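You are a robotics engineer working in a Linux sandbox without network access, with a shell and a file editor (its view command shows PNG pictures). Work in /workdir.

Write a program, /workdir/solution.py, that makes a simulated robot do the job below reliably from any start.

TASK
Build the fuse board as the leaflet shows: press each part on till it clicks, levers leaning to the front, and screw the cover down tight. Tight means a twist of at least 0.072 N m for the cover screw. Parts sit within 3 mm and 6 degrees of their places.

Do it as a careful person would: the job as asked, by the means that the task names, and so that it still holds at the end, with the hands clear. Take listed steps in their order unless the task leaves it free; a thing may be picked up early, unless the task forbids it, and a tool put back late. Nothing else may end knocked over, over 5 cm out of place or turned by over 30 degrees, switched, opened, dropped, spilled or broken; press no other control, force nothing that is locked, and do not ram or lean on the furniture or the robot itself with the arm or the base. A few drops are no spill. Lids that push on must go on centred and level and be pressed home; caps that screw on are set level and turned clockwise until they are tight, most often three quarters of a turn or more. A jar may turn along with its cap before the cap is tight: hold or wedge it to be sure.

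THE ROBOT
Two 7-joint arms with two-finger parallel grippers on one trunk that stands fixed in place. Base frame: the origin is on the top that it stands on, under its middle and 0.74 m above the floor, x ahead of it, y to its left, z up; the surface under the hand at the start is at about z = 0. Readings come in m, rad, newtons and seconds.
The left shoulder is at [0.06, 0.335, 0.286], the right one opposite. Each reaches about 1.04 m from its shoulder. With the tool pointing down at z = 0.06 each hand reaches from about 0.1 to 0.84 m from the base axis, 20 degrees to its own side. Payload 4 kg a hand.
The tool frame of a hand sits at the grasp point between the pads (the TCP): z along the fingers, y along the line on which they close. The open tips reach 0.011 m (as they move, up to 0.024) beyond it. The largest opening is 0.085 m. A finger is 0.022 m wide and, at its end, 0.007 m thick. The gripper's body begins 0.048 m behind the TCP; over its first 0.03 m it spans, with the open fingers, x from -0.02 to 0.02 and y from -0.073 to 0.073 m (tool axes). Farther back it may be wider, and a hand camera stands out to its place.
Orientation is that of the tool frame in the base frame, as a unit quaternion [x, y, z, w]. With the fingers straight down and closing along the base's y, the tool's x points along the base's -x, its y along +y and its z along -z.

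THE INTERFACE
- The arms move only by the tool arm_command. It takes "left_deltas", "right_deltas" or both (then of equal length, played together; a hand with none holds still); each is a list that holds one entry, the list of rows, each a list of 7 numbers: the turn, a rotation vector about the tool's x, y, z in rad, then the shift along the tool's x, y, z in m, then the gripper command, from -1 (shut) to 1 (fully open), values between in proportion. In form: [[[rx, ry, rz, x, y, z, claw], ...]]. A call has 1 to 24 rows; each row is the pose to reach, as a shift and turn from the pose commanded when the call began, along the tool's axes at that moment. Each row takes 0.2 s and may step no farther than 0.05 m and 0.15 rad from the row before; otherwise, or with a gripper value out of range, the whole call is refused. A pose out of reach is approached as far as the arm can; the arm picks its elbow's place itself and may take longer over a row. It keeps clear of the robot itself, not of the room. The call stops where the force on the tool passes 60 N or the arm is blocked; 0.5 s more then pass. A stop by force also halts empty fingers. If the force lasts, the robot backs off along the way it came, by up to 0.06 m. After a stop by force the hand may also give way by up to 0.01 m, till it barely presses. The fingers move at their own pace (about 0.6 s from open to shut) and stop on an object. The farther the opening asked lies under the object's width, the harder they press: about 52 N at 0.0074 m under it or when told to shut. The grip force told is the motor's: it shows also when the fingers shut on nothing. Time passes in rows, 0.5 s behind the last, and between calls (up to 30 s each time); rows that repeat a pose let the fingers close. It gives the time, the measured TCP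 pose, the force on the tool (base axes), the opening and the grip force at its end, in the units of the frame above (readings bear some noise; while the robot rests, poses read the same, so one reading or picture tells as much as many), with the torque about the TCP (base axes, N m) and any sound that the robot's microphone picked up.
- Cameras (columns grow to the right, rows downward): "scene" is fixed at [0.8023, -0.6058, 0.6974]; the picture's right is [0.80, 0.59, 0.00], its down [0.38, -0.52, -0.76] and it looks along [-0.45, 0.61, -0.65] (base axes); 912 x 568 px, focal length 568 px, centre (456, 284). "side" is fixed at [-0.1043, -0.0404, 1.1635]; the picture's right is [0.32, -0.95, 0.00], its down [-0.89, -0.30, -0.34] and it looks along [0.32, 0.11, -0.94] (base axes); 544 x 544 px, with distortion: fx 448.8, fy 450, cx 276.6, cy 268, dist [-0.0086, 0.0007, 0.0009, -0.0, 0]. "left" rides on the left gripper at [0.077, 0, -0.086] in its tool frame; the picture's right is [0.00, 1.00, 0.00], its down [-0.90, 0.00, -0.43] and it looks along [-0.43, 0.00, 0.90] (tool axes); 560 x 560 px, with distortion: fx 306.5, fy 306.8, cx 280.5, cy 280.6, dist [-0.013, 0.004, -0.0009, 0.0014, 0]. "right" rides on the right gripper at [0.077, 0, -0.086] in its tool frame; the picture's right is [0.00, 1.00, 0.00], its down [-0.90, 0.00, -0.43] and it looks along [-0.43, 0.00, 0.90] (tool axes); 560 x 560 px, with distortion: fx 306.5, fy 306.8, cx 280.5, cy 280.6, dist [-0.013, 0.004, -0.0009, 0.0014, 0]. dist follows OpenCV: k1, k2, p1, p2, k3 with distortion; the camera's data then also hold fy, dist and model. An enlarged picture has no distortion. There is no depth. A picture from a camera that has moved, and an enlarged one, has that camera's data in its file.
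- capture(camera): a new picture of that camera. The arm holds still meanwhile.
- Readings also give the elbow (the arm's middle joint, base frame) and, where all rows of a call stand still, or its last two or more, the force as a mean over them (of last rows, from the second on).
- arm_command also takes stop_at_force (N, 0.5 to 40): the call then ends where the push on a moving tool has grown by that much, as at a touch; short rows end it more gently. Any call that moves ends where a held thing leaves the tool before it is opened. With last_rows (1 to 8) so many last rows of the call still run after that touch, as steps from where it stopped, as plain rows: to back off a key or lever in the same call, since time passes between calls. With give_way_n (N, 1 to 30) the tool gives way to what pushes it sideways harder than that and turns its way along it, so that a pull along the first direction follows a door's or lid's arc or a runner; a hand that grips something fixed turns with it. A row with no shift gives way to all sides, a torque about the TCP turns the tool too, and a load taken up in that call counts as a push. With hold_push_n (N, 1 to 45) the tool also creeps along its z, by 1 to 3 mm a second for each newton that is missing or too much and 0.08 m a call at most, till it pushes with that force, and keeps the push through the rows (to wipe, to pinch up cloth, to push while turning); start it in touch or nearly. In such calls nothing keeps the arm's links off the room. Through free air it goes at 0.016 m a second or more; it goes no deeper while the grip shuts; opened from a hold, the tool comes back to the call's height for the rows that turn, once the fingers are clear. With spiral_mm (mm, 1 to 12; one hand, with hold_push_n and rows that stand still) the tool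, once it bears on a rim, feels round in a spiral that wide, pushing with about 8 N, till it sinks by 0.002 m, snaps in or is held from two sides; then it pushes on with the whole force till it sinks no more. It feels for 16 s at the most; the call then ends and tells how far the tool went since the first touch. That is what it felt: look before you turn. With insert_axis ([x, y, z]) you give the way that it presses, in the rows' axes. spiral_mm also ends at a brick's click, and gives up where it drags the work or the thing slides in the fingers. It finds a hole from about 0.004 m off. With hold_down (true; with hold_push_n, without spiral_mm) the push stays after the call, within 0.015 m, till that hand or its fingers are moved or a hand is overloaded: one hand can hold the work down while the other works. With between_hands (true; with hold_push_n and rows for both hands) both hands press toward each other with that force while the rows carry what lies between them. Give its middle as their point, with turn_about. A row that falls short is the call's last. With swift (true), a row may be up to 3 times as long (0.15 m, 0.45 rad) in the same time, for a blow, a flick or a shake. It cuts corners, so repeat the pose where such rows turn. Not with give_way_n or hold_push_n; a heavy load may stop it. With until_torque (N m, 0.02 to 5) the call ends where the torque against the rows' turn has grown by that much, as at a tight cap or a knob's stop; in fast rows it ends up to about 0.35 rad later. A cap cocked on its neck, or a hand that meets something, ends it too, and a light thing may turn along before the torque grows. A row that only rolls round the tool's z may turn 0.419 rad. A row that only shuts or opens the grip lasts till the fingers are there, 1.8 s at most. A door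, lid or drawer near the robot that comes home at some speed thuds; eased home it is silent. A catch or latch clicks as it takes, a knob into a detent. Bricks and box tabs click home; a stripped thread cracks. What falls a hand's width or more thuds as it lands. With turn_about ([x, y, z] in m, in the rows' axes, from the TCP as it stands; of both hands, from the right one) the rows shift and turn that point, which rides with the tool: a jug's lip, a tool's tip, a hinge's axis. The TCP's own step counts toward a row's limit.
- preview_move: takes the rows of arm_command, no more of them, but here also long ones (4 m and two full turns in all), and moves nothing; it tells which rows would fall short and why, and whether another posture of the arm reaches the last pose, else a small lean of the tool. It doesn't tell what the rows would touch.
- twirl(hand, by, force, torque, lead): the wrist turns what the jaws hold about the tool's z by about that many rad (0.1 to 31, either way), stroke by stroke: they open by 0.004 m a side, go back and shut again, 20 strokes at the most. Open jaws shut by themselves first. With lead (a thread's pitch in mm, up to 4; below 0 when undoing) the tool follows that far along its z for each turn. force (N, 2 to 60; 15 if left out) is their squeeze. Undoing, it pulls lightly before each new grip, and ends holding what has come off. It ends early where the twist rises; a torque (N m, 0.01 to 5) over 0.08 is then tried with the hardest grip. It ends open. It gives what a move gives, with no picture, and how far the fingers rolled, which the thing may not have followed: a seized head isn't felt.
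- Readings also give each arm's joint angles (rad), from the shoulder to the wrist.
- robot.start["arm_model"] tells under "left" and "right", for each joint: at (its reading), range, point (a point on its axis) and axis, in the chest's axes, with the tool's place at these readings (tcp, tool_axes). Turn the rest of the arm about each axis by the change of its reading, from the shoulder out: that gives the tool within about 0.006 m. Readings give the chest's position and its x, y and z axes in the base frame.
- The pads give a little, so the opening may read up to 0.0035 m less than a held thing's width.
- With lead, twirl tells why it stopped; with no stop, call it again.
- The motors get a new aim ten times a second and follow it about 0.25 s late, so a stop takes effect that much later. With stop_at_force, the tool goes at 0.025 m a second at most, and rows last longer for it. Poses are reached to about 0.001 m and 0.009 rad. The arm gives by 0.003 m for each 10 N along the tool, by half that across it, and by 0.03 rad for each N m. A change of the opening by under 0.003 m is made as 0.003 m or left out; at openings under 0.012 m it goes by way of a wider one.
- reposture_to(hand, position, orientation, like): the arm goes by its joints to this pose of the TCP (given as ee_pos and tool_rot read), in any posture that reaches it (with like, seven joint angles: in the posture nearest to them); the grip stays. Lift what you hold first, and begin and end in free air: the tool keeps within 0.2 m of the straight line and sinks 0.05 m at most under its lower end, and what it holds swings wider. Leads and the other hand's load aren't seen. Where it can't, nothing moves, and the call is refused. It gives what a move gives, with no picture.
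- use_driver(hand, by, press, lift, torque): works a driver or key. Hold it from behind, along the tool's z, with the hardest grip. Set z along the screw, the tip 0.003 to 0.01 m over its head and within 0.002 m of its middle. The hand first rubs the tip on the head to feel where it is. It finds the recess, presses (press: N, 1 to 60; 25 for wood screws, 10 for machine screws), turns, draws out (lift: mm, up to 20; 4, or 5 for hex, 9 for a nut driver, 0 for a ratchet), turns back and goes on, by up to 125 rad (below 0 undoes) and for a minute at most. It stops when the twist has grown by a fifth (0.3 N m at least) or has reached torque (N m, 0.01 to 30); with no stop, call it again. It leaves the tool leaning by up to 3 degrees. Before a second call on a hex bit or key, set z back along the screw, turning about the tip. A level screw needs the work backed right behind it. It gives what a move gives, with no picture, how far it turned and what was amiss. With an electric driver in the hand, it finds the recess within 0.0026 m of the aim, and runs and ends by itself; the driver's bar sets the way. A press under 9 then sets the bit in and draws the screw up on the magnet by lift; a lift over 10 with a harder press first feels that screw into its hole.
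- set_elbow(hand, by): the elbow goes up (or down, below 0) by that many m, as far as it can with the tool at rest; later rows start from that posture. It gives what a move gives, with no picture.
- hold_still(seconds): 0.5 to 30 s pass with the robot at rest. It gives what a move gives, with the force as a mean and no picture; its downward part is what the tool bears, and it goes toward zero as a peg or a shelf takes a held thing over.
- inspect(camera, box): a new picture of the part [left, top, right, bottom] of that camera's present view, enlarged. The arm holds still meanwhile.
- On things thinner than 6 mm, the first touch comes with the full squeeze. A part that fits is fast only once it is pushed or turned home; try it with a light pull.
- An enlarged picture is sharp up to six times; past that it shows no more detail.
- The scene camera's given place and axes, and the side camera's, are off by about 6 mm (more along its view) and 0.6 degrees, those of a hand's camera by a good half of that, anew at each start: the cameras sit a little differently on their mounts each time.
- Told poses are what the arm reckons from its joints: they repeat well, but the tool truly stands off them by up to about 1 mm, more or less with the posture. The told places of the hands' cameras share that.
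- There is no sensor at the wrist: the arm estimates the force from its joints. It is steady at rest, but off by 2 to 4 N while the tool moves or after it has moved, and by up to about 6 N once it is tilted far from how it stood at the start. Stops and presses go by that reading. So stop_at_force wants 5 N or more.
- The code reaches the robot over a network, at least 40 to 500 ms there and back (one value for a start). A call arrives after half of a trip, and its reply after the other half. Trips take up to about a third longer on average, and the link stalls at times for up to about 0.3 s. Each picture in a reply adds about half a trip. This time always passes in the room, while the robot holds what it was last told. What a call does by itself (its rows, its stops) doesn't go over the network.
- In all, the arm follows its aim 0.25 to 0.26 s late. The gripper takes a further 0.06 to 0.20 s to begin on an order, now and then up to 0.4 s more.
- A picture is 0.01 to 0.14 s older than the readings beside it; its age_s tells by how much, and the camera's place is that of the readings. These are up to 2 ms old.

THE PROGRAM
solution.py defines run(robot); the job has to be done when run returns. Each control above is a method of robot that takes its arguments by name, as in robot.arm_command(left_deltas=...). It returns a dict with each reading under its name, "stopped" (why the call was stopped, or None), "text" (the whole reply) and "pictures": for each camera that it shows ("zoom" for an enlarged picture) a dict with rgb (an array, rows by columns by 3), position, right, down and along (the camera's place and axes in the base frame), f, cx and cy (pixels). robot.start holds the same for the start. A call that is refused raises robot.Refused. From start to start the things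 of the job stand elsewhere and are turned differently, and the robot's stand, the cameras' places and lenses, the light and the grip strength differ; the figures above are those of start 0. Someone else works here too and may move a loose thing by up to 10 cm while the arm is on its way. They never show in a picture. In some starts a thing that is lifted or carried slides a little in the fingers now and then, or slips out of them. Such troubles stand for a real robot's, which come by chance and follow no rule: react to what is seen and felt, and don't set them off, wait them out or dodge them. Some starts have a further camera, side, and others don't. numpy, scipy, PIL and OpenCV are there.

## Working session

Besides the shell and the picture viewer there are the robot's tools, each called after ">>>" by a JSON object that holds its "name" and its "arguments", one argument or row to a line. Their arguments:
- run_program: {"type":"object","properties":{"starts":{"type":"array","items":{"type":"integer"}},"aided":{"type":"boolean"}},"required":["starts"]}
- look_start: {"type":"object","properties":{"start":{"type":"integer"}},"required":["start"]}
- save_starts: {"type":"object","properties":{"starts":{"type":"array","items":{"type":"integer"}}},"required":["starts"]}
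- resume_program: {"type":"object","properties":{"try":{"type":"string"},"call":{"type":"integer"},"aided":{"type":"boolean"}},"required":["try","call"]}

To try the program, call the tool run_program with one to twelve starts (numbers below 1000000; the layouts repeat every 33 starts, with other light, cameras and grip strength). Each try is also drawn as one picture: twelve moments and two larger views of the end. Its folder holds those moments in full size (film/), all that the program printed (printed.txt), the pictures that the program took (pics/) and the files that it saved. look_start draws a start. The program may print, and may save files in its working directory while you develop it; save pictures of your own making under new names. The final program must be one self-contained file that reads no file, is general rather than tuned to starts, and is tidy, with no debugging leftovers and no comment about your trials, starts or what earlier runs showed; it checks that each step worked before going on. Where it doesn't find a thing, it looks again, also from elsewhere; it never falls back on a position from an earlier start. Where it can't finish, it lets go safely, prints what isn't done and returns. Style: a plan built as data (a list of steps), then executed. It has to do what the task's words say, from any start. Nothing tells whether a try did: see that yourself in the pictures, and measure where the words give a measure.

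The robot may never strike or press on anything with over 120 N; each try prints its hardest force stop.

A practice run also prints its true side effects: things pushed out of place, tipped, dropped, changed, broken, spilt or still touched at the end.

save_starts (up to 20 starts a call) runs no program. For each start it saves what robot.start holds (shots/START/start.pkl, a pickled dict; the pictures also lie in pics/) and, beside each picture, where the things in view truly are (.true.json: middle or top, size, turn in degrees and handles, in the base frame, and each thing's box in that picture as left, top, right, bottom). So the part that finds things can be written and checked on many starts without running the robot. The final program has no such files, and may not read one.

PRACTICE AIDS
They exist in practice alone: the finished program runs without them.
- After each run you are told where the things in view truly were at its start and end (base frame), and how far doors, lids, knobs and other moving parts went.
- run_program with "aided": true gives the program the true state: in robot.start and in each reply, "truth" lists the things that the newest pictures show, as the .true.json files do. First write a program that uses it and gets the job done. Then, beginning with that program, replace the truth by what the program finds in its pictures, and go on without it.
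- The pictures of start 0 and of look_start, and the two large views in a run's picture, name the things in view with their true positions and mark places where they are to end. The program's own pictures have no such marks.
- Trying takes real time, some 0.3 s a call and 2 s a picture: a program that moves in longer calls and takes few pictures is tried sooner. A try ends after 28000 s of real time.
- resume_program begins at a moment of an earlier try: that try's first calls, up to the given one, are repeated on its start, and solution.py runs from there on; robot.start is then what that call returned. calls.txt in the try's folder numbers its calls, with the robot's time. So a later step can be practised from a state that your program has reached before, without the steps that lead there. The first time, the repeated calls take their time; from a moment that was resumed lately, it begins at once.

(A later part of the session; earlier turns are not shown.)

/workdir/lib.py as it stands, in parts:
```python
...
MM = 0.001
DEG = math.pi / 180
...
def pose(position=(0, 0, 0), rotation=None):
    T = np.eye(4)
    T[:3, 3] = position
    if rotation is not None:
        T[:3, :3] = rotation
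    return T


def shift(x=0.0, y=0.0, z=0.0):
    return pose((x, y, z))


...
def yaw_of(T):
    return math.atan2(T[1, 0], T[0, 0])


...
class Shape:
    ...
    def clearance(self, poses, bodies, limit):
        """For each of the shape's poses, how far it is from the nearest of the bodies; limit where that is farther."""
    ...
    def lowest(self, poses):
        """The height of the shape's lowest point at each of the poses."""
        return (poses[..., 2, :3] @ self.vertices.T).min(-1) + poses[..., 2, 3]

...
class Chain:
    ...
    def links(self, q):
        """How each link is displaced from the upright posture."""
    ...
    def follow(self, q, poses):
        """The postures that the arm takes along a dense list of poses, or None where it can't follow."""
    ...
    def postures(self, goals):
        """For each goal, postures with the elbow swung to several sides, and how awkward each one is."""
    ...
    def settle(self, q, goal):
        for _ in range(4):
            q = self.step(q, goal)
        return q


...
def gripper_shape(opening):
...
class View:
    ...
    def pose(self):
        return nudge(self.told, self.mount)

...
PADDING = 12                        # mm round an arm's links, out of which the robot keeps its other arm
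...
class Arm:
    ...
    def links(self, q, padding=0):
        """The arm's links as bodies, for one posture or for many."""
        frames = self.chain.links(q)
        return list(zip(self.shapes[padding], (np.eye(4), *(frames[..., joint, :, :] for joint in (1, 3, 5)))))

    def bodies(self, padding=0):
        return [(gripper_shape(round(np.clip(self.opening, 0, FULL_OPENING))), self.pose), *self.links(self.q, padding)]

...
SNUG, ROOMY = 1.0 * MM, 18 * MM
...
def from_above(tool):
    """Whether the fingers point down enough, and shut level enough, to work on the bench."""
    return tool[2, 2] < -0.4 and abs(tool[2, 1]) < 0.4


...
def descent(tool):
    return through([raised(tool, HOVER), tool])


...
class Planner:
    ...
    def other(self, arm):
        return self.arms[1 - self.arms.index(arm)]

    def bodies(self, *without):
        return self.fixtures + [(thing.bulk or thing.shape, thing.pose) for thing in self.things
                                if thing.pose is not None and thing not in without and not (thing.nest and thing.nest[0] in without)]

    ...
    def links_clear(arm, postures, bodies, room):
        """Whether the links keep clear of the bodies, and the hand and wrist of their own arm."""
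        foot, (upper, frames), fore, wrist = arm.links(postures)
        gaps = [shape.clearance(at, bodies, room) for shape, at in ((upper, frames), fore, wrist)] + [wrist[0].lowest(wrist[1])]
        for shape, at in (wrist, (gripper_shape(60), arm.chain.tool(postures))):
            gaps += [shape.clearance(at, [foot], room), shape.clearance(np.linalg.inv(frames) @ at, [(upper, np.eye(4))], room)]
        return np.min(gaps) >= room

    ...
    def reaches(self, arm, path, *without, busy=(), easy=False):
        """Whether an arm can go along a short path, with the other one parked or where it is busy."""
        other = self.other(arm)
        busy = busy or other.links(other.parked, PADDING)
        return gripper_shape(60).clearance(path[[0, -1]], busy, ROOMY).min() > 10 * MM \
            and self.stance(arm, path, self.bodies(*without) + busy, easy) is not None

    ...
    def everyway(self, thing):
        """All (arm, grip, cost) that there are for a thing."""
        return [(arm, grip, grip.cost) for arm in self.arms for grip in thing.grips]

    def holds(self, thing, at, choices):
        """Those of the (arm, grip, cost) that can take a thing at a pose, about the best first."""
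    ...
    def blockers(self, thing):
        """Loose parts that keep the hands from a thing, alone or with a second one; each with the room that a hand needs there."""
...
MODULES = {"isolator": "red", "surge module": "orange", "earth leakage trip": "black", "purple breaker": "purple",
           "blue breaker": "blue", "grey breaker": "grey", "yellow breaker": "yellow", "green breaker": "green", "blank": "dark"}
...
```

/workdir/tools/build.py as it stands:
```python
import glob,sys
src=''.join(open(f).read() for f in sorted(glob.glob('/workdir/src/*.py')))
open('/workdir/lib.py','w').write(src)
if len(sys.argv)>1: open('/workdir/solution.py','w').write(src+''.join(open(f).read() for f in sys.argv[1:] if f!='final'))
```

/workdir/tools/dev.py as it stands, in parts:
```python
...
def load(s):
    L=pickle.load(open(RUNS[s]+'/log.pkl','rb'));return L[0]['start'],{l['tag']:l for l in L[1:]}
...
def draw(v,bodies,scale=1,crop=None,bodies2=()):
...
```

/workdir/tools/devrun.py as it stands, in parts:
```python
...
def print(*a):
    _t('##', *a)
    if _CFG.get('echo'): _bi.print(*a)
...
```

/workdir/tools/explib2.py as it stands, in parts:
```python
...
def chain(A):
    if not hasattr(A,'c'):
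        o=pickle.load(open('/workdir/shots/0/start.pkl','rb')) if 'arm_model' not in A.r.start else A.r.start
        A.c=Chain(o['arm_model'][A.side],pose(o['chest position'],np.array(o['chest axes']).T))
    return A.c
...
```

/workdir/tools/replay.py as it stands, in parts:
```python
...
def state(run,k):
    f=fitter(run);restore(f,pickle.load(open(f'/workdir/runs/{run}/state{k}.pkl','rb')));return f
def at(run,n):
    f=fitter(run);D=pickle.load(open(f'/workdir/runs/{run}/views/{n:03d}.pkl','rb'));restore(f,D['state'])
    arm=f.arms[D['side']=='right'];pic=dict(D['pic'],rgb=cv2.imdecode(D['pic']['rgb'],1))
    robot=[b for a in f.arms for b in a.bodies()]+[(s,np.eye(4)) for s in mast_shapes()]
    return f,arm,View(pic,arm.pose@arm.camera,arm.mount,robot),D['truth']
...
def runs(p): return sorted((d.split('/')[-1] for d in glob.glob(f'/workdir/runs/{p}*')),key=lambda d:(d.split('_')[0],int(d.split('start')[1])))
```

```bash
cd /workdir; cat > tmp/d32.py <<'EOF'
import sys; sys.path.insert(0,'/workdir/tools')
from replay import *
run='052_start204'
f=state(run,1); th=f.things['green bar']; P=f.planner
print(th.middle*1000,yaw_of(th.pose)/DEG,th.seen.grade,th.pose[2,:3])
print([(a.side,a.pose[:3,3]*1000) for a in f.arms])
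H=list(P.holds(th,th.pose,P.everyway(th))); print([(a.side,g.width,round(c,2)) for a,g,c in H])
f,arm,v,T=at(run,16); th=f.things['green bar']
print(th.middle*1000,yaw_of(th.pose)/DEG,th.seen.grade,th.pose[2,:3])
H=list(P.holds(th,th.pose,P.everyway(th))); print([(a.side,g.width,round(c,2)) for a,g,c in H])
for a in f.arms:
  for g in th.grips:
    tool=th.pose@g.pose
    if from_above(tool):
        path=descent(tool); ps,cs=(x[0] for x in a.chain.postures(path[:1]))
        print(a.side,(g.pose[:3,3]*1000).round(),tool[:3,2].round(2),tool[:3,0].round(1),'post %.2f'%cs.min(),'room %.1f'%(1000*gripper_shape(g.ready).clearance(path,P.bodies(th),ROOMY).min()),P.reaches(a,path,th))
cv2.imwrite('tmp/o.png',draw(v,[(t.shape,t.pose) for t in f.planner.things if t.pose is not None],1.5))
EOF
python tmp/d32.py; cat src/h_pilot.py
```

```text
[  92.04 -234.53    8.  ] 139.54610051012904 0.739956273513373 [0. 1. 0.]
[('left', array([498.4, 133.1, 502.4])), ('right', array([ 623.2, -447.2,  536. ]))]
[]
[  91.82 -233.32    8.  ] 139.02715235772007 0.6634040361903523 [0. 1. 0.]
[('left', 25, np.float64(0.86))]
left [-20.  19.  12.] [ 0.49 -0.42 -0.77] [-0.6  0.5 -0.6] post 0.77 room 18.0 False
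left [-20.  19.  12.] [ 0.49 -0.42 -0.77] [ 0.6 -0.5  0.6] post 0.77 room 18.0 False
left [-24.  20.  12.] [ 0.26 -0.22 -0.94] [-0.7  0.6 -0.3] post 0.41 room 18.0 False
left [-24.  20.  12.] [ 0.26 -0.22 -0.94] [ 0.7 -0.6  0.3] post 0.41 room 18.0 False
left [-28.  19.  12.] [ 0.  0. -1.] [-0.8  0.7  0. ] post 0.23 room 18.0 False
left [-28.  19.  12.] [ 0.  0. -1.] [ 0.8 -0.7  0. ] post 0.23 room 18.0 False
left [-32.  20.  12.] [-0.26  0.22 -0.94] [-0.7  0.6  0.3] post 0.23 room 14.1 False
left [-32.  20.  12.] [-0.26  0.22 -0.94] [ 0.7 -0.6 -0.3] post 0.23 room 6.1 False
left [-36.  19.  12.] [-0.49  0.42 -0.77] [-0.6  0.5  0.6] post inf room -2.5 False
left [-36.  19.  12.] [-0.49  0.42 -0.77] [ 0.6 -0.5 -0.6] post inf room -12.8 False
left [36. 19. 12.] [ 0.49 -0.42 -0.77] [-0.6  0.5 -0.6] post 0.87 room 18.0 False
left [36. 19. 12.] [ 0.49 -0.42 -0.77] [ 0.6 -0.5  0.6] post 0.87 room 18.0 False
left [32. 20. 12.] [ 0.26 -0.22 -0.94] [-0.7  0.6 -0.3] post 0.49 room 18.0 True
left [32. 20. 12.] [ 0.26 -0.22 -0.94] [ 0.7 -0.6  0.3] post 0.49 room 18.0 False
left [28. 19. 12.] [ 0.  0. -1.] [-0.8  0.7  0. ] post 0.27 room 18.0 False
left [28. 19. 12.] [ 0.  0. -1.] [ 0.8 -0.7  0. ] post 0.27 room 18.0 False
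left [24. 20. 12.] [-0.26  0.22 -0.94] [-0.7  0.6  0.3] post 0.19 room 18.0 False
left [24. 20. 12.] [-0.26  0.22 -0.94] [ 0.7 -0.6 -0.3] post 0.19 room 18.0 False
left [20. 19. 12.] [-0.49  0.42 -0.77] [-0.6  0.5  0.6] post 0.78 room 18.0 False
left [20. 19. 12.] [-0.49  0.42 -0.77] [ 0.6 -0.5 -0.6] post 0.78 room -1.2 False
right [-20.  19.  12.] [ 0.49 -0.42 -0.77] [-0.6  0.5 -0.6] post inf room 18.0 False
right [-20.  19.  12.] [ 0.49 -0.42 -0.77] [ 0.6 -0.5  0.6] post inf room 18.0 False
right [-24.  20.  12.] [ 0.26 -0.22 -0.94] [-0.7  0.6 -0.3] post inf room 18.0 False
right [-24.  20.  12.] [ 0.26 -0.22 -0.94] [ 0.7 -0.6  0.3] post inf room 18.0 False
right [-28.  19.  12.] [ 0.  0. -1.] [-0.8  0.7  0. ] post inf room 18.0 False
right [-28.  19.  12.] [ 0.  0. -1.] [ 0.8 -0.7  0. ] post inf room 18.0 False
right [-32.  20.  12.] [-0.26  0.22 -0.94] [-0.7  0.6  0.3] post inf room 14.1 False
right [-32.  20.  12.] [-0.26  0.22 -0.94] [ 0.7 -0.6 -0.3] post inf room 6.1 False
right [-36.  19.  12.] [-0.49  0.42 -0.77] [-0.6  0.5  0.6] post inf room -2.5 False
right [-36.  19.  12.] [-0.49  0.42 -0.77] [ 0.6 -0.5 -0.6] post inf room -12.8 False
right [36. 19. 12.] [ 0.49 -0.42 -0.77] [-0.6  0.5 -0.6] post 1.21 room 18.0 False
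right [36. 19. 12.] [ 0.49 -0.42 -0.77] [ 0.6 -0.5  0.6] post 1.21 room 18.0 False
right [32. 20. 12.] [ 0.26 -0.22 -0.94] [-0.7  0.6 -0.3] post inf room 18.0 False
right [32. 20. 12.] [ 0.26 -0.22 -0.94] [ 0.7 -0.6  0.3] post inf room 18.0 False
right [28. 19. 12.] [ 0.  0. -1.] [-0.8  0.7  0. ] post inf room 18.0 False
right [28. 19. 12.] [ 0.  0. -1.] [ 0.8 -0.7  0. ] post inf room 18.0 False
right [24. 20. 12.] [-0.26  0.22 -0.94] [-0.7  0.6  0.3] post inf room 18.0 False
right [24. 20. 12.] [-0.26  0.22 -0.94] [ 0.7 -0.6 -0.3] post inf room 18.0 False
right [20. 19. 12.] [-0.49  0.42 -0.77] [-0.6  0.5  0.6] post inf room 18.0 False
right [20. 19. 12.] [-0.49  0.42 -0.77] [ 0.6 -0.5 -0.6] post inf room -1.2 False


# ---------------------------------------------------------------- moving about

ALL_ROUND = np.arange(12) * 30 * DEG
WATCH_DISTANCE = 0.28


def sight_lines(tilt, count):
    """Directions all round that are tilt degrees off the vertical."""
    return spin(Z, np.arange(count) * 2 * math.pi / count) @ spin(Y, tilt * DEG) @ -Z


def eye_pose(eye, target, heading):
    """The tool pose from which the hand's camera, on the side of heading, sees target well clear of the fingers."""
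    ahead = unit(np.subtract(target, eye))
    side = unit(np.cross(ahead, (math.cos(heading), math.sin(heading), 0)))
    return pose(eye, np.column_stack([np.cross(side, ahead), side, ahead])) @ turn(Y * 8 * DEG) @ pose(-CAMERA)


class Pilot:
    """Takes the arms along planned routes, one at a time."""

    def __init__(self, planner):
        self.planner = planner
        self.trails = {arm: [] for arm in planner.arms}

    def drive(self, arm, goal, then=()):
        """Tells whether there was a route."""
        if (rows := self.planner.route(arm, goal, then)) is None:
            return False
        if len(rows) > 6:
            self.trails[arm] = [*rows[-2::-1], arm.pose]
        arm.run(rows)
        return True

    def retrace(self, arm):
        """Backs out of a tight place by the way that the arm came."""
        trail, self.trails[arm] = self.trails[arm], []
        if trail and gap(arm.pose, trail[0])[0] < 0.05:
            arm.run([*line(arm.pose, trail[0], 0.02), *trail])

    def park(self, arm):
        """Takes an arm up and aside, and straightens out its joints if they have wound up."""
        goal = arm.chain.tool(arm.parked)
        if gap(arm.pose, goal)[0] > 0.02 and not self.drive(arm, goal):
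            self.retrace(arm)
            if not self.drive(arm, goal):
                arm.rise(max(goal[2, 3] - 0.04 - arm.pose[2, 3], 0))
        if np.abs(arm.q - arm.parked).max() > 0.7 and arm.pose[2, 3] > goal[2, 3] - 0.1:
            arm.reposture(goal, arm.parked)

    def travel(self, arm, goal, then=(), alone=True):
        """Brings the tool to goal, the other arm out of the way first. Tells whether there was a route."""
        arm.errand = goal
        if alone:
            self.park(self.planner.other(arm))
        if self.drive(arm, goal, then):
            return True
        self.park(arm)
        if not (arrived := self.drive(arm, goal, then)):
            arm.shunned.append((goal, math.inf))
        return arrived

    def aim(self, arms, target, distance, sights, headings=ALL_ROUND, busy=()):
        """Brings one of the arms' cameras to see target along the best of the (direction, cost). Gives that arm, or None."""
        planner, bodies = self.planner, self.planner.bodies() + list(busy)
        tools = np.array([eye_pose(target - distance * sight, target, heading) for sight, _ in sights for heading in headings])
        roomy = planner.room(gripper_shape(FULL_OPENING), tools, bodies, 0.03) >= 0.03
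        tools, costs = tools[roomy], np.repeat([cost for _, cost in sights], len(headings))[roomy]
        ranks = sorted((cost, i, k) for i, arm in enumerate(arms) for cost, k in planner.ranked(arm, tools, costs))
        reachable = ((arms[i], tools[k]) for _, i, k in ranks[:150] if planner.reaches(arms[i], tools[k:k + 1], busy=busy))
        return next((arm for arm, tool in itertools.islice(reachable, 3) if self.travel(arm, tool, alone=not busy)), None)

    def overlook(self, arms, target, distance, headings=ALL_ROUND):
        """The same, from above."""
        sights = [(-Z, 0.0)] + [(sight, tilt / 40) for tilt in (20, 40) for sight in sight_lines(tilt, 8)]
        return self.aim(arms, target, distance, sights, headings)

    def watch(self, worker, at, marks):
        """Brings the idle arm's camera to see points on the worker's load at a pose, from where the worker's own can't judge them."""
        tool, target = at @ worker.grip.pose, marks.mean(0)
        along = worker.chain.follow(worker.q, line(worker.pose, tool, 0.02))
        down = [(gripper_shape(worker.grip.width + SLACK), tool), *worker.links(worker.q if along is None else along[-1], PADDING)]
        own, bodies = unit(target - apply(tool, CAMERA)), self.planner.bodies(worker.load) + down
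        sights = [(sight, 5 * (1 - in_sight(target - WATCH_DISTANCE * sight, marks, bodies).mean())
                   + 2 * (sight @ tool[:3, 0]) ** 2 + 2 * (sight @ own) ** 2) for tilt in (35, 50, 65) for sight in sight_lines(tilt, 16)]
        helper = self.planner.other(worker)
        helper.claw = FULL_OPENING
        return self.aim([helper], target, WATCH_DISTANCE, sights, busy=[*worker.bodies(PADDING), *down, (worker.load.shape, at)])
```

```bash
cd /workdir; cat src/f_arm.py src/c_shapes_robot.py; cat src/b_chain.py
```

```text
# ---------------------------------------------------------------- one arm of the robot

ROW_SHIFT, ROW_TURN = 0.042, 0.13
CALL_SHIFT, CALL_TURN = 0.45, 1.5   # beyond these, the rows of one call get too inexact
PARKED = np.array([12 * DEG, 0.25, 0, 1.0, 0, 1.3, 0])
PADDING = 12                        # mm round an arm's links, out of which the robot keeps its other arm
GIVE = 0.3 * MM                     # how far the arm gives for each newton


class Snag(Exception):
    """Something went otherwise than planned; the step can be taken up again from how things now stand."""


class Stuck(Exception):
    """The job can't be finished."""


class Arm:
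    def __init__(self, robot, side):
        self.robot, self.side = robot, side
        start = robot.start
        self.chain = Chain(start["arm_model"][side], pose(start["chest position"], np.array(start["chest axes"]).T))
        self.shapes = {padding: link_shapes(self.chain, padding) for padding in (0, PADDING)}
        self.outward = np.sign(self.chain.shoulder[1])
        self.parked = PARKED * self.chain.signs * np.where(np.arange(7) == 0, self.outward, 1)
        self.mount = np.zeros(6)
        self.load = self.grip = None
        self.errand, self.shunned = None, []    # where it was last sent; and (pose, cost) where that went wrong
        self.claw, self.heard = FULL_OPENING, ""
        self.read(start)
        self.lens = start["pictures"][side]
        axes = np.column_stack([self.lens[name] for name in ("right", "down", "along")])
        self.camera = inv(self.pose) @ pose(self.lens["position"], Rotation.from_matrix(axes).as_matrix())

    def read(self, reply):
        self.pose = pose(reply[self.side + "_ee_pos"], Rotation.from_quat(reply[self.side + "_tool_rot"]).as_matrix())
        self.q = np.array(reply[self.side + "_joint angles"])
        self.force, self.torque = np.array(reply[self.side + "_ft_force"]), np.array(reply[self.side + "_wrist_torque"])
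        self.opening, self.squeeze = reply[self.side + "_opening"] / MM, reply[self.side + "_gripper_force"]
        self.heard += str(reply.get("heard") or "")
        if self.load:
            self.load.pose = self.pose @ inv(self.grip.pose)
        return reply

    def call(self, control, **arguments):
        try:
            return self.read(getattr(self.robot, control)(**arguments))
        except self.robot.Refused as refusal:
            raise Snag(f"{control} was refused: {refusal}") from refusal

    def hold(self, thing, grip):
        self.load, self.grip = thing, grip
        if thing:
            thing.pose = self.pose @ inv(grip.pose)

    @property
    def pads(self):
        """The tool's frame, moved to where the pads hold."""
        return self.pose @ shift(z=(fingertip(self.grip.width) - 8) * MM)

    def grips(self, grip):
        """Whether the fingers press on something that is as wide as a grip."""
        return self.squeeze > 8 and -4.5 < self.opening - grip.width < 3

    def links(self, q, padding=0):
        """The arm's links as bodies, for one posture or for many."""
        frames = self.chain.links(q)
        return list(zip(self.shapes[padding], (np.eye(4), *(frames[..., joint, :, :] for joint in (1, 3, 5)))))

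    def bodies(self, padding=0):
        return [(gripper_shape(round(np.clip(self.opening, 0, FULL_OPENING))), self.pose), *self.links(self.q, padding)]

    def step(self, steps, **options):
        """One call, with a row for each step from the present aim. Tells why it was stopped on the way, if it was."""
        rows = np.array([[*rotvec(step), *step[:3, 3], 2 * self.claw / FULL_OPENING - 1] for step in steps])
        return self.call("arm_command", **{self.side + "_deltas": [rows.tolist()]}, **options)["stopped"]

    def play(self, poses, **options):
        """The same through any number of poses."""
        stopped, poses = None, list(poses)
        while poses and not stopped:
            poses[:1] = line(self.pose, poses[0], ROW_SHIFT + 3 * MM, ROW_TURN + 0.008)
            near = list(itertools.takewhile(lambda T: np.all(np.less(gap(self.pose, T), (CALL_SHIFT, CALL_TURN))), poses[:24]))
            stopped = self.step(inv(self.pose) @ np.array(near), **options)
            if not stopped and np.any(np.greater(gap(self.pose, near[-1]), (0.02, 0.1))):
                stopped = "it fell short"
            poses = poses[len(near):]
        return stopped

    def run(self, poses):
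        """A move through free air, which has to arrive."""
        for rows in (poses, poses[-1:]):
            if stopped := self.play(rows):
                raise Snag(f"the {self.side} arm was stopped: {stopped}")
            if np.all(np.less(gap(self.pose, poses[-1]), (4 * MM, 0.04))):
                return
        raise Snag(f"the {self.side} arm fell short")

    def trim(self, goal):
        """Works off what the joints' friction leaves of a move, unless something is in the way."""
        resting = self.force
        for _ in range(4):
            if np.abs(self.pose - goal)[:2, 3].max() > 0.35 * MM and np.linalg.norm(self.force - resting) < 5:
                self.play([goal])

    def go(self, goal, step=0.025):
        self.run(line(self.pose, goal, step))

    def feel(self, goal, force, step=4 * MM):
        """Moves toward goal slowly. Tells whether the tool met something on the way."""
        return bool(self.play(line(self.pose, goal, step), stop_at_force=force))

    def bear(self, push, resting, place=None):
        """Shifts the aim so that the force on the tool, over what it read at rest, comes nearer to a push straight down on a place."""
        stray = 0 if place is None else (self.pose[:3, 3] - place) * (1, 1, 0)
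        self.play([pose((self.force - resting - push * Z) * GIVE - 0.7 * stray) @ self.pose])

    def ease(self, resting):
        """Lets a downward push go, without leaving the place."""
        for _ in range(6):
            if self.force[2] - resting[2] > 4:
                self.bear(0, resting)

    def seek(self, force, width):
        """Presses straight down, and feels round in a spiral where it doesn't sink."""
        self.play([self.pose] * 2, hold_push_n=force, spiral_mm=width, insert_axis=(-self.pose[2, :3]).tolist())

    def roll(self, angle, **options):
        """Turns the load clockwise about its own z, as seen from above."""
        angles = np.linspace(0, angle, math.ceil(abs(angle) / 0.14) + 1)[1:]
        return self.step([inv(self.grip.pose) @ turn(-Z * each) @ self.grip.pose for each in angles], **options)

    def rise(self, height):
        """Goes straight up, also from where it presses on something."""
        self.play(line(self.pose, raised(self.pose, height), 0.015))

    def set_claw(self, opening):
        self.claw = min(opening, FULL_OPENING)
        self.play([self.pose] * 2)

    def reposture(self, goal, posture):
        self.call("reposture_to", hand=self.side, position=goal[:3, 3].tolist(), like=posture.tolist(),
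                  orientation=Rotation.from_matrix(goal[:3, :3]).as_quat().tolist())

    def picture(self, point=None, span=0.0):
        """A new picture of the hand's camera: whole, or enlarged to a span on each side of a point."""
        if point is None:
            return self.robot.capture(camera=self.side)["pictures"][self.side]
        whole = View(self.lens, self.pose @ self.camera, self.mount)
        half = np.clip(span / whole.grain(point), whole.size / 12, whole.size / 2)
        middle = np.clip(whole.project(point), half, whole.size - half)
        return self.robot.inspect(camera=self.side, box=[round(v) for v in (*middle - half, *middle + half)])["pictures"]["zoom"]


# ---------------------------------------------------------------- the robot's own shape, in mm

CAMERA = np.array([0.077, 0, -0.086])
FULL_OPENING = 85


def fingertip(opening):
    """How far the fingertips reach beyond the tool's origin at an opening."""
    return math.sqrt(57.5 ** 2 - (opening / 2 - 5.7) ** 2) - 33


@cache
def gripper_shape(opening):
    tip, half = fingertip(opening), opening / 2
    solids = [block("", both(20), both(37), (-85, -48)), rod("", 0, 0, 39, (-150, -80), 8),
              block("", (-58, -30), both(22), (-118, -83)), block("", (30, 96), both(22), (-116, -88)),
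              block("", (0, 86), both(46), (-182, -142))]
    for k in (-1, 1):
        solids += [hull("", block("", both(11), (k * half, k * (half + 7)), (tip - 37.5, tip - 2)),
                        block("", both(9), (k * half, k * (half + 7)), (tip - 2, tip))),
                   hull("", block("", both(7.5), (k * (half + 6), k * (half + 13.5)), (tip - 9, tip - 6)),
                        block("", both(7.5), (k * (half + 6), k * (half + 15.5)), (tip - 40, tip - 38))),
                   hull("", block("", both(15), (k * (half + 6), k * (half + 36)), (tip - 50, tip - 38)),
                        block("", both(16), (k * 30, k * (62 + 11 * opening / FULL_OPENING)), (-80, -64))),
                   hull("", block("", both(19.5), (k * (half + 2), k * (half + 22)), (tip - 52, tip - 40)),
                        block("", both(19.5), (k * 8, k * 25), (-70, -60)))]
    return Shape(solids)


def mast_shapes():
    """The camera mast that stands between the arms."""
    return [Shape([rod("", 0, 0, (53, 53, 45), (0, 45, 85), 12)]),
            Shape([block("", (-110, 66), both(31), (70, 112)), hull("", rod("", -25, 0, 24, (100,), 8), rod("", -190, 0, 24, (1100,), 8))])]


def link_shapes(chain, padding):
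    """The foot, upper arm, forearm and wrist of an arm that stands upright."""
    x, y, heights = *chain.points[3, :2] / MM, chain.points[:, 2] / MM
    spans = ((52, 0, heights[1] + 48), (56, heights[1] + 48, heights[3] + 48), (52, heights[3] - 48, heights[5] + 38),
             (44, heights[5] - 38, heights[6]))
    return [Shape([rod("", x, y, radius + padding, (low, high), 8)]) for radius, low, high in spans]


# ---------------------------------------------------------------- kinematics of one arm

SWIVELS = np.array([0, 20, -20, 40, -40, 60, -60, 80, -80]) * DEG
LIMIT_MARGIN = 0.06
EASY_TORQUE = 30                    # N m that the shoulder bears with ease


def spin(axis, angles):
    """Rotation matrices about one axis, for an array of angles."""
    K = np.cross(np.eye(3), axis)
    angles = np.asarray(angles)[..., None, None]
    return np.eye(3) + np.sin(angles) * K + (1 - np.cos(angles)) * K @ K


def wrap(angles):
    return (angles + math.pi) % (2 * math.pi) - math.pi


def ball_joint(R):
    """The angles about z, y and z that make up R."""
    return np.stack([np.arctan2(R[..., 1, 2], R[..., 0, 2]), np.arccos(np.clip(R[..., 2, 2], -1, 1)),
                     np.arctan2(R[..., 2, 1], -R[..., 2, 0])], -1)


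class Chain:
    """The joints of an arm, re-based on the upright posture in which all of them read zero."""

    def __init__(self, model, chest):
        self.limits = np.array(model["range"])
        self.points, self.axes = apply(chest, model["point"]), unit(model["axis"]) @ chest[:3, :3].T
        self.tip = chest @ pose(model["tcp"], Rotation.from_matrix(np.array(model["tool_axes"]).T).as_matrix())
        upright = self.links(-np.array(model["at"]))
        self.points = np.array([apply(T, p) for T, p in zip(upright, self.points)])
        self.axes = np.array([T[:3, :3] @ a for T, a in zip(upright, self.axes)])
        self.tip = upright[6] @ self.tip
        self.signs = np.sign(self.axes[np.arange(7), [2, 1, 2, 1, 2, 1, 2]])
        self.shoulder = np.array([*self.points[0, :2], self.points[1, 2]])
        self.upper, self.fore, self.hand = np.diff([*self.points[[1, 3, 5], 2], self.tip[2, 3]])

    def links(self, q):
        """How each link is displaced from the upright posture."""
        T = np.tile(np.eye(4), (*q.shape, 1, 1))
        for i, (point, axis) in enumerate(zip(self.points, self.axes)):
            R = spin(axis, q[..., i])
            T[..., i, :3, :3], T[..., i, :3, 3] = R, point - R @ point
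            if i:
                T[..., i, :, :] = T[..., i - 1, :, :] @ T[..., i, :, :]
        return T

    def tool(self, q):
        return self.links(q)[..., 6, :, :] @ self.tip

    def step(self, q, goal):
        """The least joint motion that takes the tool to a nearby goal."""
        links = self.links(q)
        T = links[..., 6, :, :] @ self.tip
        axes = np.einsum("...ijk,ik->...ij", links[..., :3, :3], self.axes)
        points = np.einsum("...ijk,ik->...ij", links[..., :3, :3], self.points) + links[..., :3, 3]
        J = np.concatenate([np.cross(axes, T[..., None, :3, 3] - points), axes], -1)
        error = np.concatenate([goal[..., :3, 3] - T[..., :3, 3],
                                np.cross(T[..., :3, :3], goal[..., :3, :3], axis=-2).sum(-1) / 2], -1)
        return q + (J @ np.linalg.solve(np.swapaxes(J, -1, -2) @ J + 1e-5 * np.eye(6), error[..., None]))[..., 0]

    def room(self, q):
        """How far the joint nearest to its end is from it."""
        return np.minimum(q - self.limits[:, 0], self.limits[:, 1] - q).min(-1)

    def follow(self, q, poses):
        """The postures that the arm takes along a dense list of poses, or None where it can't follow."""
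        postures = []
        for T in poses:
            ahead = self.step(self.step(q, T), T)
            if np.abs(ahead - q).max() > 0.45 or self.room(ahead) < min(LIMIT_MARGIN, self.room(q) - 1e-3):
                return None
            postures.append(q := ahead)
        postures = np.array(postures)
        return postures if np.abs(self.tool(postures) - poses).max() < 2e-3 else None

    def postures(self, goals):
        """For each goal, postures with the elbow swung to several sides, and how awkward each one is."""
        R = goals[:, None, :3, :3] @ self.tip[:3, :3].T
        reach = goals[:, None, :3, 3] - self.hand * goals[:, None, :3, 2] - self.shoulder
        length = np.linalg.norm(reach, axis=-1, keepdims=True)
        ahead = reach / length
        side = unit(np.cross(Z, ahead))
        out = np.cos(SWIVELS)[:, None] * np.cross(ahead, side) + np.sin(SWIVELS)[:, None] * side
        rise = np.clip((self.upper ** 2 + length ** 2 - self.fore ** 2) / (2 * self.upper * length), -1, 1)
        upper = rise * ahead + np.sqrt(1 - rise ** 2) * out
        hinge = np.cross(out, ahead)
        frame = np.stack([np.cross(hinge, upper), hinge, upper], -1)
        bend = np.arccos(np.clip((length ** 2 - self.upper ** 2 - self.fore ** 2) / (2 * self.upper * self.fore), -1, 1))
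        wrist = np.swapaxes(frame @ spin(Y, bend[..., 0]), -1, -2) @ R
        q = np.concatenate([ball_joint(frame), np.broadcast_to(bend, (*frame.shape[:2], 1)), ball_joint(wrist)], -1)
        for joint in (1, 5):
            flipped = q.copy()
            flipped[..., joint] *= -1
            flipped[..., [joint - 1, joint + 1]] += math.pi
            q = np.concatenate([q, flipped], 1)
        q = wrap(q * self.signs)
        return q, np.where((self.room(q) > 2 * LIMIT_MARGIN) & (bend[..., 0] > 0.3), self.strain(q), np.inf)

    def strain(self, q):
        """A cost for joints near their ends, for a twisted upper arm or forearm, and for a long or sideways reach."""
        room = np.minimum(q - self.limits[:, 0], self.limits[:, 1] - q)
        return (4 * (np.clip(0.5 - room, 0, None) ** 2).sum(-1) + 0.4 * q[..., 2] ** 2 + 0.15 * q[..., 4] ** 2
                + 2 * np.clip(1 - q[..., 3], 0, None) ** 2 + np.clip(np.abs(q[..., 0]) - 0.9, 0, None) ** 2)

    def burden(self, T, mass):
        """A cost for a pose of the tool at which the shoulder can barely hold up the arm and a load."""
        wrist, tool = (np.linalg.norm((point - self.shoulder)[:2]) for point in (T[:3, 3] - self.hand * T[:3, 2], T[:3, 3]))
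        return max(0, (30 * wrist + (10.4 + 9.8 * mass) * tool - EASY_TORQUE) / 1.5) ** 2

    def settle(self, q, goal):
        for _ in range(4):
            q = self.step(q, goal)
        return q
```

```bash
cd /workdir; cat > tmp/d33.py <<'EOF'
import sys; sys.path.insert(0,'/workdir/tools')
from replay import *
rng=np.random.default_rng(int(sys.argv[1])); done=set(); N=bad=0; out=[]
order=['green bar','blue bar',*MODULES,'busbar','cover','screwdriver']
for run in runs('052')+runs('051')+runs('049')+runs('048')+runs('047')+runs('046'):
    s=int(run.split('start')[1])%33
    if s in done or s%2!=int(sys.argv[1])%2 or not os.path.exists(f'runs/{run}/state1.pkl'): continue
    done.add(s); f=state(run,1); P=f.planner
    for name in order:
        th=f.things[name]; P0=th.pose.copy()
        for k in range(5):
            for _ in range(50):
                a=rng.uniform(0,2*np.pi); r=0 if k==0 else rng.uniform(.04,.1)
                at=shift(r*np.cos(a),r*np.sin(a))@P0
                near=P.bodies(th)+[x.links(x.q)[0] for x in f.arms]
                if k==0 or th.shape.clearance(at[None],near,.02)[0]>=.015: break
            else: continue
            th.pose=at; N+=1
            H=list(itertools.islice(P.holds(th,at,P.everyway(th)),3))
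            if len(H)<3:
                B=next(P.blockers(th),None) if not H else None
                print(run,name,k,(th.middle*1000).round(),'yaw',round(yaw_of(at)/DEG),'holds',len(H),'blocker',B and B[0].name,flush=True)
                if not H and not B: bad+=1; out.append((run,name,at))
        th.pose=None if name!='screwdriver' else P0
print(N,bad); pickle.dump(out,open(f'tmp/bad{sys.argv[1]}.pkl','wb'))
EOF
python tools/build.py; (timeout 560 python tmp/d33.py 0 > tmp/a.txt & timeout 560 python tmp/d33.py 1 > tmp/b.txt; wait); cat tmp/a.txt tmp/b.txt
```

```text
052_start204 green bar 0 [  92. -235.    8.] yaw 140 holds 0 blocker None
052_start204 green bar 2 [ 157. -274.    8.] yaw 140 holds 0 blocker yellow breaker
052_start204 green bar 3 [  55. -215.    8.] yaw 140 holds 2 blocker None
052_start204 isolator 1 [87. 78. 18.] yaw -6 holds 2 blocker None
052_start204 busbar 2 [146. 418.  10.] yaw 123 holds 2 blocker None
052_start313 busbar 0 [973.  25.  10.] yaw -1 holds 0 blocker cover
052_start313 busbar 1 [1016.   54.   10.] yaw -1 holds 1 blocker None
052_start313 busbar 2 [1071.   15.   10.] yaw -1 holds 0 blocker None
052_start313 busbar 3 [1018.   26.   10.] yaw -1 holds 0 blocker None
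052_start313 cover 4 [1001. -113.   25.] yaw 179 holds 2 blocker None
051_start301 isolator 0 [363. -35.  18.] yaw 60 holds 0 blocker blank
051_start301 earth leakage trip 2 [  -2. -112.   18.] yaw -72 holds 2 blocker None
051_start301 earth leakage trip 3 [  64. -186.   18.] yaw -72 holds 0 blocker purple breaker
051_start301 screwdriver 2 [438. 290.  12.] yaw -95 holds 0 blocker None
051_start301 screwdriver 4 [444. 300.  12.] yaw -95 holds 0 blocker None
051_start307 blue bar 2 [352. -56.   8.] yaw -165 holds 0 blocker blue breaker
049_start26 blue bar 1 [ 651. -137.    8.] yaw -169 holds 0 blocker None
049_start55 blue bar 1 [295. -27.   8.] yaw 78 holds 0 blocker purple breaker
049_start55 blue bar 4 [389. -83.   8.] yaw 78 holds 0 blocker earth leakage trip
049_start55 isolator 3 [ 151. -248.   18.] yaw -25 holds 1 blocker None
049_start55 isolator 4 [ 196. -269.   18.] yaw -25 holds 2 blocker None
049_start55 busbar 0 [882. 205.  10.] yaw 50 holds 2 blocker None
049_start55 busbar 1 [947. 192.  10.] yaw 50 holds 0 blocker None
049_start55 busbar 4 [918. 184.  10.] yaw 50 holds 0 blocker None
049_start55 cover 4 [1007.  -82.   25.] yaw 171 holds 1 blocker None
048_start24 blue bar 2 [315. -19.   8.] yaw 42 holds 0 blocker blue breaker
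048_start24 isolator 0 [116. -69.  18.] yaw -72 holds 2 blocker None
048_start28 busbar 3 [ 34. 437.  10.] yaw 32 holds 0 blocker None
048_start32 blue bar 0 [ 205. -274.    8.] yaw 91 holds 2 blocker None
048_start32 blue bar 1 [ 253. -313.    8.] yaw 91 holds 2 blocker None
048_start32 blue bar 2 [ 149. -350.    8.] yaw 91 holds 0 blocker None
048_start32 blue bar 3 [ 157. -349.    8.] yaw 91 holds 0 blocker None
048_start32 blue bar 4 [ 270. -329.    8.] yaw 91 holds 1 blocker None
048_start32 isolator 3 [ 77. -94.  18.] yaw 15 holds 2 blocker None
047_start20 isolator 1 [163. 105.  18.] yaw -106 holds 2 blocker None
1047 11
052_start201 blue bar 3 [183. 195.   8.] yaw -103 holds 0 blocker None
052_start205 earth leakage trip 2 [ 53. -94.  18.] yaw -150 holds 2 blocker None
052_start205 busbar 2 [ 92. 513.   9.] yaw 63 holds 2 blocker None
052_start205 busbar 4 [ 94. 518.   9.] yaw 63 holds 2 blocker None
052_start205 screwdriver 4 [445. 194.  12.] yaw -95 holds 0 blocker None
052_start209 earth leakage trip 0 [ 91. 119.  18.] yaw -77 holds 2 blocker None
052_start209 earth leakage trip 3 [105. 217.  18.] yaw -77 holds 2 blocker None
052_start312 earth leakage trip 4 [  67. -196.   18.] yaw 136 holds 2 blocker None
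052_start314 green bar 3 [ 411. -226.    8.] yaw 172 holds 2 blocker None
052_start314 blue bar 3 [ 536. -184.    8.] yaw 157 holds 0 blocker None
052_start314 isolator 4 [ 176. -355.   18.] yaw -175 holds 0 blocker yellow breaker
052_start314 earth leakage trip 0 [  34. -102.   18.] yaw 5 holds 2 blocker None
052_start314 busbar 1 [ 34. 424.  10.] yaw -7 holds 0 blocker None
052_start314 busbar 4 [ 44. 426.  10.] yaw -7 holds 0 blocker None
051_start302 green bar 1 [ 408. -186.    8.] yaw -86 holds 0 blocker blank
051_start302 isolator 1 [  74. -116.   18.] yaw 120 holds 0 blocker purple breaker
051_start302 isolator 4 [  77. -219.   18.] yaw 120 holds 1 blocker None
051_start306 green bar 3 [315. -96.   8.] yaw 17 holds 0 blocker None
049_start1 green bar 0 [ 607. -188.    8.] yaw -53 holds 2 blocker None
049_start1 green bar 3 [ 682. -194.    8.] yaw -53 holds 0 blocker None
049_start27 isolator 0 [395. -17.  18.] yaw -138 holds 0 blocker blank
049_start27 earth leakage trip 1 [113.  62.  18.] yaw 18 holds 2 blocker None
049_start27 earth leakage trip 2 [ 36. 100.  18.] yaw 18 holds 2 blocker None
049_start27 earth leakage trip 3 [ 35. 107.  18.] yaw 18 holds 2 blocker None
049_start27 earth leakage trip 4 [ 39. 102.  18.] yaw 18 holds 2 blocker None
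049_start27 busbar 3 [169. 293.  10.] yaw 88 holds 0 blocker None
048_start25 green bar 3 [ 193. -343.    8.] yaw -129 holds 2 blocker None
048_start25 busbar 4 [111. 418.  10.] yaw 158 holds 0 blocker None
048_start29 busbar 3 [ 79. 424.  10.] yaw -33 holds 0 blocker None
048_start31 busbar 2 [-43. 339.   9.] yaw 93 holds 0 blocker None
047_start19 green bar 0 [ 202. -334.    8.] yaw 104 holds 2 blocker None
047_start19 green bar 3 [ 182. -379.    8.] yaw 104 holds 2 blocker None
047_start19 isolator 0 [114.  26.  18.] yaw 106 holds 2 blocker None
047_start19 isolator 4 [81. 87. 18.] yaw 106 holds 2 blocker None
047_start21 isolator 0 [ 223. -339.   18.] yaw -77 holds 2 blocker None
047_start21 isolator 3 [ 288. -355.   18.] yaw -77 holds 0 blocker surge module
047_start21 isolator 4 [ 184. -382.   18.] yaw -77 holds 0 blocker None
047_start21 busbar 1 [ 57. 434.  10.] yaw 33 holds 0 blocker None
047_start23 green bar 1 [317. -67.   8.] yaw -58 holds 2 blocker None
047_start23 isolator 3 [149. 269.  18.] yaw 24 holds 0 blocker None
1116 14
```

```bash
cd /workdir; cat > tmp/d34.py <<'EOF'
import sys; sys.path.insert(0,'/workdir/tools')
from replay import *
import collections
order=['green bar','blue bar',*MODULES,'busbar','cover','screwdriver']
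for run,name,at in pickle.load(open('tmp/bad0.pkl','rb'))+pickle.load(open('tmp/bad1.pkl','rb')):
    f=state(run,1); P=f.planner; th=f.things[name]; th.pose=at
    for n in order[:order.index(name)]: f.things[n].pose=None
    bodies=P.bodies(th); best=[]
    for a in f.arms:
        o=P.other(a); busy=o.links(o.parked,PADDING)
        for g in th.grips:
            tool=at@g.pose
            if not from_above(tool): continue
            path=descent(tool); wide=gripper_shape(g.ready); shut=gripper_shape(g.width)
            if min(shut.lowest(tool), wide.lowest(tool), wide.clearance(path, [(th.shape, at)], 2 * SNUG).min()) < SNUG: continue
            room=min(wide.clearance(path, bodies, ROOMY).min(), shut.clearance(tool[None], bodies, ROOMY).min())
            hb=gripper_shape(60).clearance(path[[0,-1]],busy,ROOMY).min()
            ps,cs=(x[0] for x in a.chain.postures(path[:1])); lk=-1; nk=None
            for j,k in enumerate(np.argsort(cs)):
                if np.isfinite(cs[k]) and (al:=a.chain.follow(a.chain.settle(ps[k],path[0]),path)) is not None:
                    for r in (20,15,10,5,1):
                        if P.links_clear(a,al[[0,-1]],bodies+busy,r*MM):
                            if r>lk: lk=r; nk=j
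                            break
                    else: lk=max(lk,0)
            best.append((min(room/MM/2.5,hb/MM/10,lk/20),a.side[0],round(room/MM,1),round(hb/MM),lk,nk))
    best.sort(key=lambda b:-b[0]); print(run,name,(th.middle*1000).round()[:2],[b[1:] for b in best[:3]],flush=True)
EOF
python tmp/d34.py
```

```text
052_start204 green bar [  92. -235.] [('l', np.float64(18.0), 9, 20, 0), ('l', np.float64(18.0), 7, 20, 0), ('l', np.float64(18.0), 18, 1, 0)]
052_start313 busbar [1071.   15.] [('l', np.float64(3.6), 18, -1, None), ('l', np.float64(3.6), 18, -1, None), ('l', np.float64(7.9), 18, -1, None)]
052_start313 busbar [1018.   26.] [('l', np.float64(4.0), 18, -1, None), ('l', np.float64(4.0), 18, -1, None), ('l', np.float64(9.3), 18, -1, None)]
051_start301 screwdriver [438. 290.] [('l', np.float64(0.8), 18, 20, 0), ('l', np.float64(0.8), 18, 20, 0), ('r', np.float64(0.8), 18, 20, 0)]
051_start301 screwdriver [444. 300.] [('l', np.float64(0.0), 18, 20, 0), ('l', np.float64(0.0), 18, 20, 0), ('r', np.float64(0.0), 18, 20, 0)]
049_start26 blue bar [ 651. -137.] [('l', np.float64(1.0), 18, 20, 0), ('l', np.float64(1.0), 18, 20, 0), ('r', np.float64(1.0), 18, 20, 0)]
049_start55 busbar [947. 192.] [('l', np.float64(11.5), 18, -1, None), ('l', np.float64(18.0), 18, -1, None), ('l', np.float64(15.8), 18, -1, None)]
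049_start55 busbar [918. 184.] [('l', np.float64(1.9), 18, -1, None), ('l', np.float64(16.1), 18, -1, None), ('l', np.float64(9.4), 18, -1, None)]
048_start28 busbar [ 34. 437.] [('l', np.float64(18.0), 18, 15, 0), ('l', np.float64(18.0), 18, 15, 0), ('l', np.float64(18.0), 18, 15, 0)]
048_start32 blue bar [ 149. -350.] [('r', np.float64(13.8), 18, -1, None), ('r', np.float64(13.8), 18, -1, None), ('r', np.float64(10.9), 18, -1, None)]
048_start32 blue bar [ 157. -349.] [('r', np.float64(13.0), 18, -1, None), ('r', np.float64(13.0), 18, -1, None), ('r', np.float64(9.8), 18, -1, None)]
052_start201 blue bar [183. 195.] [('l', np.float64(-0.9), 18, -1, None), ('r', np.float64(-0.9), 18, -1, None), ('l', np.float64(-0.9), 18, 20, 0)]
052_start205 screwdriver [445. 194.] [('l', np.float64(1.8), 18, 20, 0), ('l', np.float64(1.8), 18, 20, 0), ('r', np.float64(1.8), 18, 20, 0)]
052_start314 blue bar [ 536. -184.] [('r', np.float64(0.1), 18, 0, None), ('l', np.float64(0.1), 18, -1, None), ('l', np.float64(-7.6), 18, -1, None)]
052_start314 busbar [ 34. 424.] [('l', np.float64(18.0), 18, 10, 0), ('l', np.float64(18.0), 18, 5, 0), ('l', np.float64(18.0), 18, 5, 0)]
052_start314 busbar [ 44. 426.] [('l', np.float64(18.0), 18, 1, 0), ('l', np.float64(18.0), 18, 1, 0), ('l', np.float64(18.0), 18, 1, 0)]
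051_start306 green bar [315. -96.] [('l', np.float64(-1.4), 18, 20, 0), ('l', np.float64(-1.4), 18, 20, 0), ('r', np.float64(-1.4), 18, 20, 0)]
049_start1 green bar [ 682. -194.] [('l', np.float64(-11.6), 18, -1, None), ('r', np.float64(-11.6), 18, 0, None), ('l', np.float64(-15.8), 18, -1, None)]
049_start27 busbar [169. 293.] [('r', np.float64(0.4), 2, 20, 0), ('r', np.float64(0.4), 2, 20, 0), ('r', np.float64(0.2), 8, 20, 0)]
048_start25 busbar [111. 418.] [('l', np.float64(3.6), 18, 15, 0), ('l', np.float64(15.0), 18, 10, 0), ('r', np.float64(15.0), 3, 20, 0)]
048_start29 busbar [ 79. 424.] [('l', np.float64(18.0), 18, 1, 0), ('l', np.float64(18.0), 18, 1, 0), ('l', np.float64(18.0), 18, 1, 0)]
048_start31 busbar [-43. 339.] [('l', np.float64(18.0), 18, 1, 0), ('l', np.float64(18.0), 18, 1, 0), ('l', np.float64(18.0), 18, 1, 0)]
047_start21 isolator [ 184. -382.] [('l', np.float64(18.0), 3, -1, None), ('l', np.float64(18.0), 9, -1, None), ('l', np.float64(18.0), 18, -1, None)]
047_start21 busbar [ 57. 434.] [('l', np.float64(18.0), 18, 15, 0), ('l', np.float64(8.0), 18, 15, 0), ('l', np.float64(16.8), 18, 15, 0)]
047_start23 isolator [149. 269.] [('l', np.float64(18.0), 18, -1, None), ('l', np.float64(18.0), 18, -1, None), ('l', np.float64(18.0), 18, -1, None)]
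```

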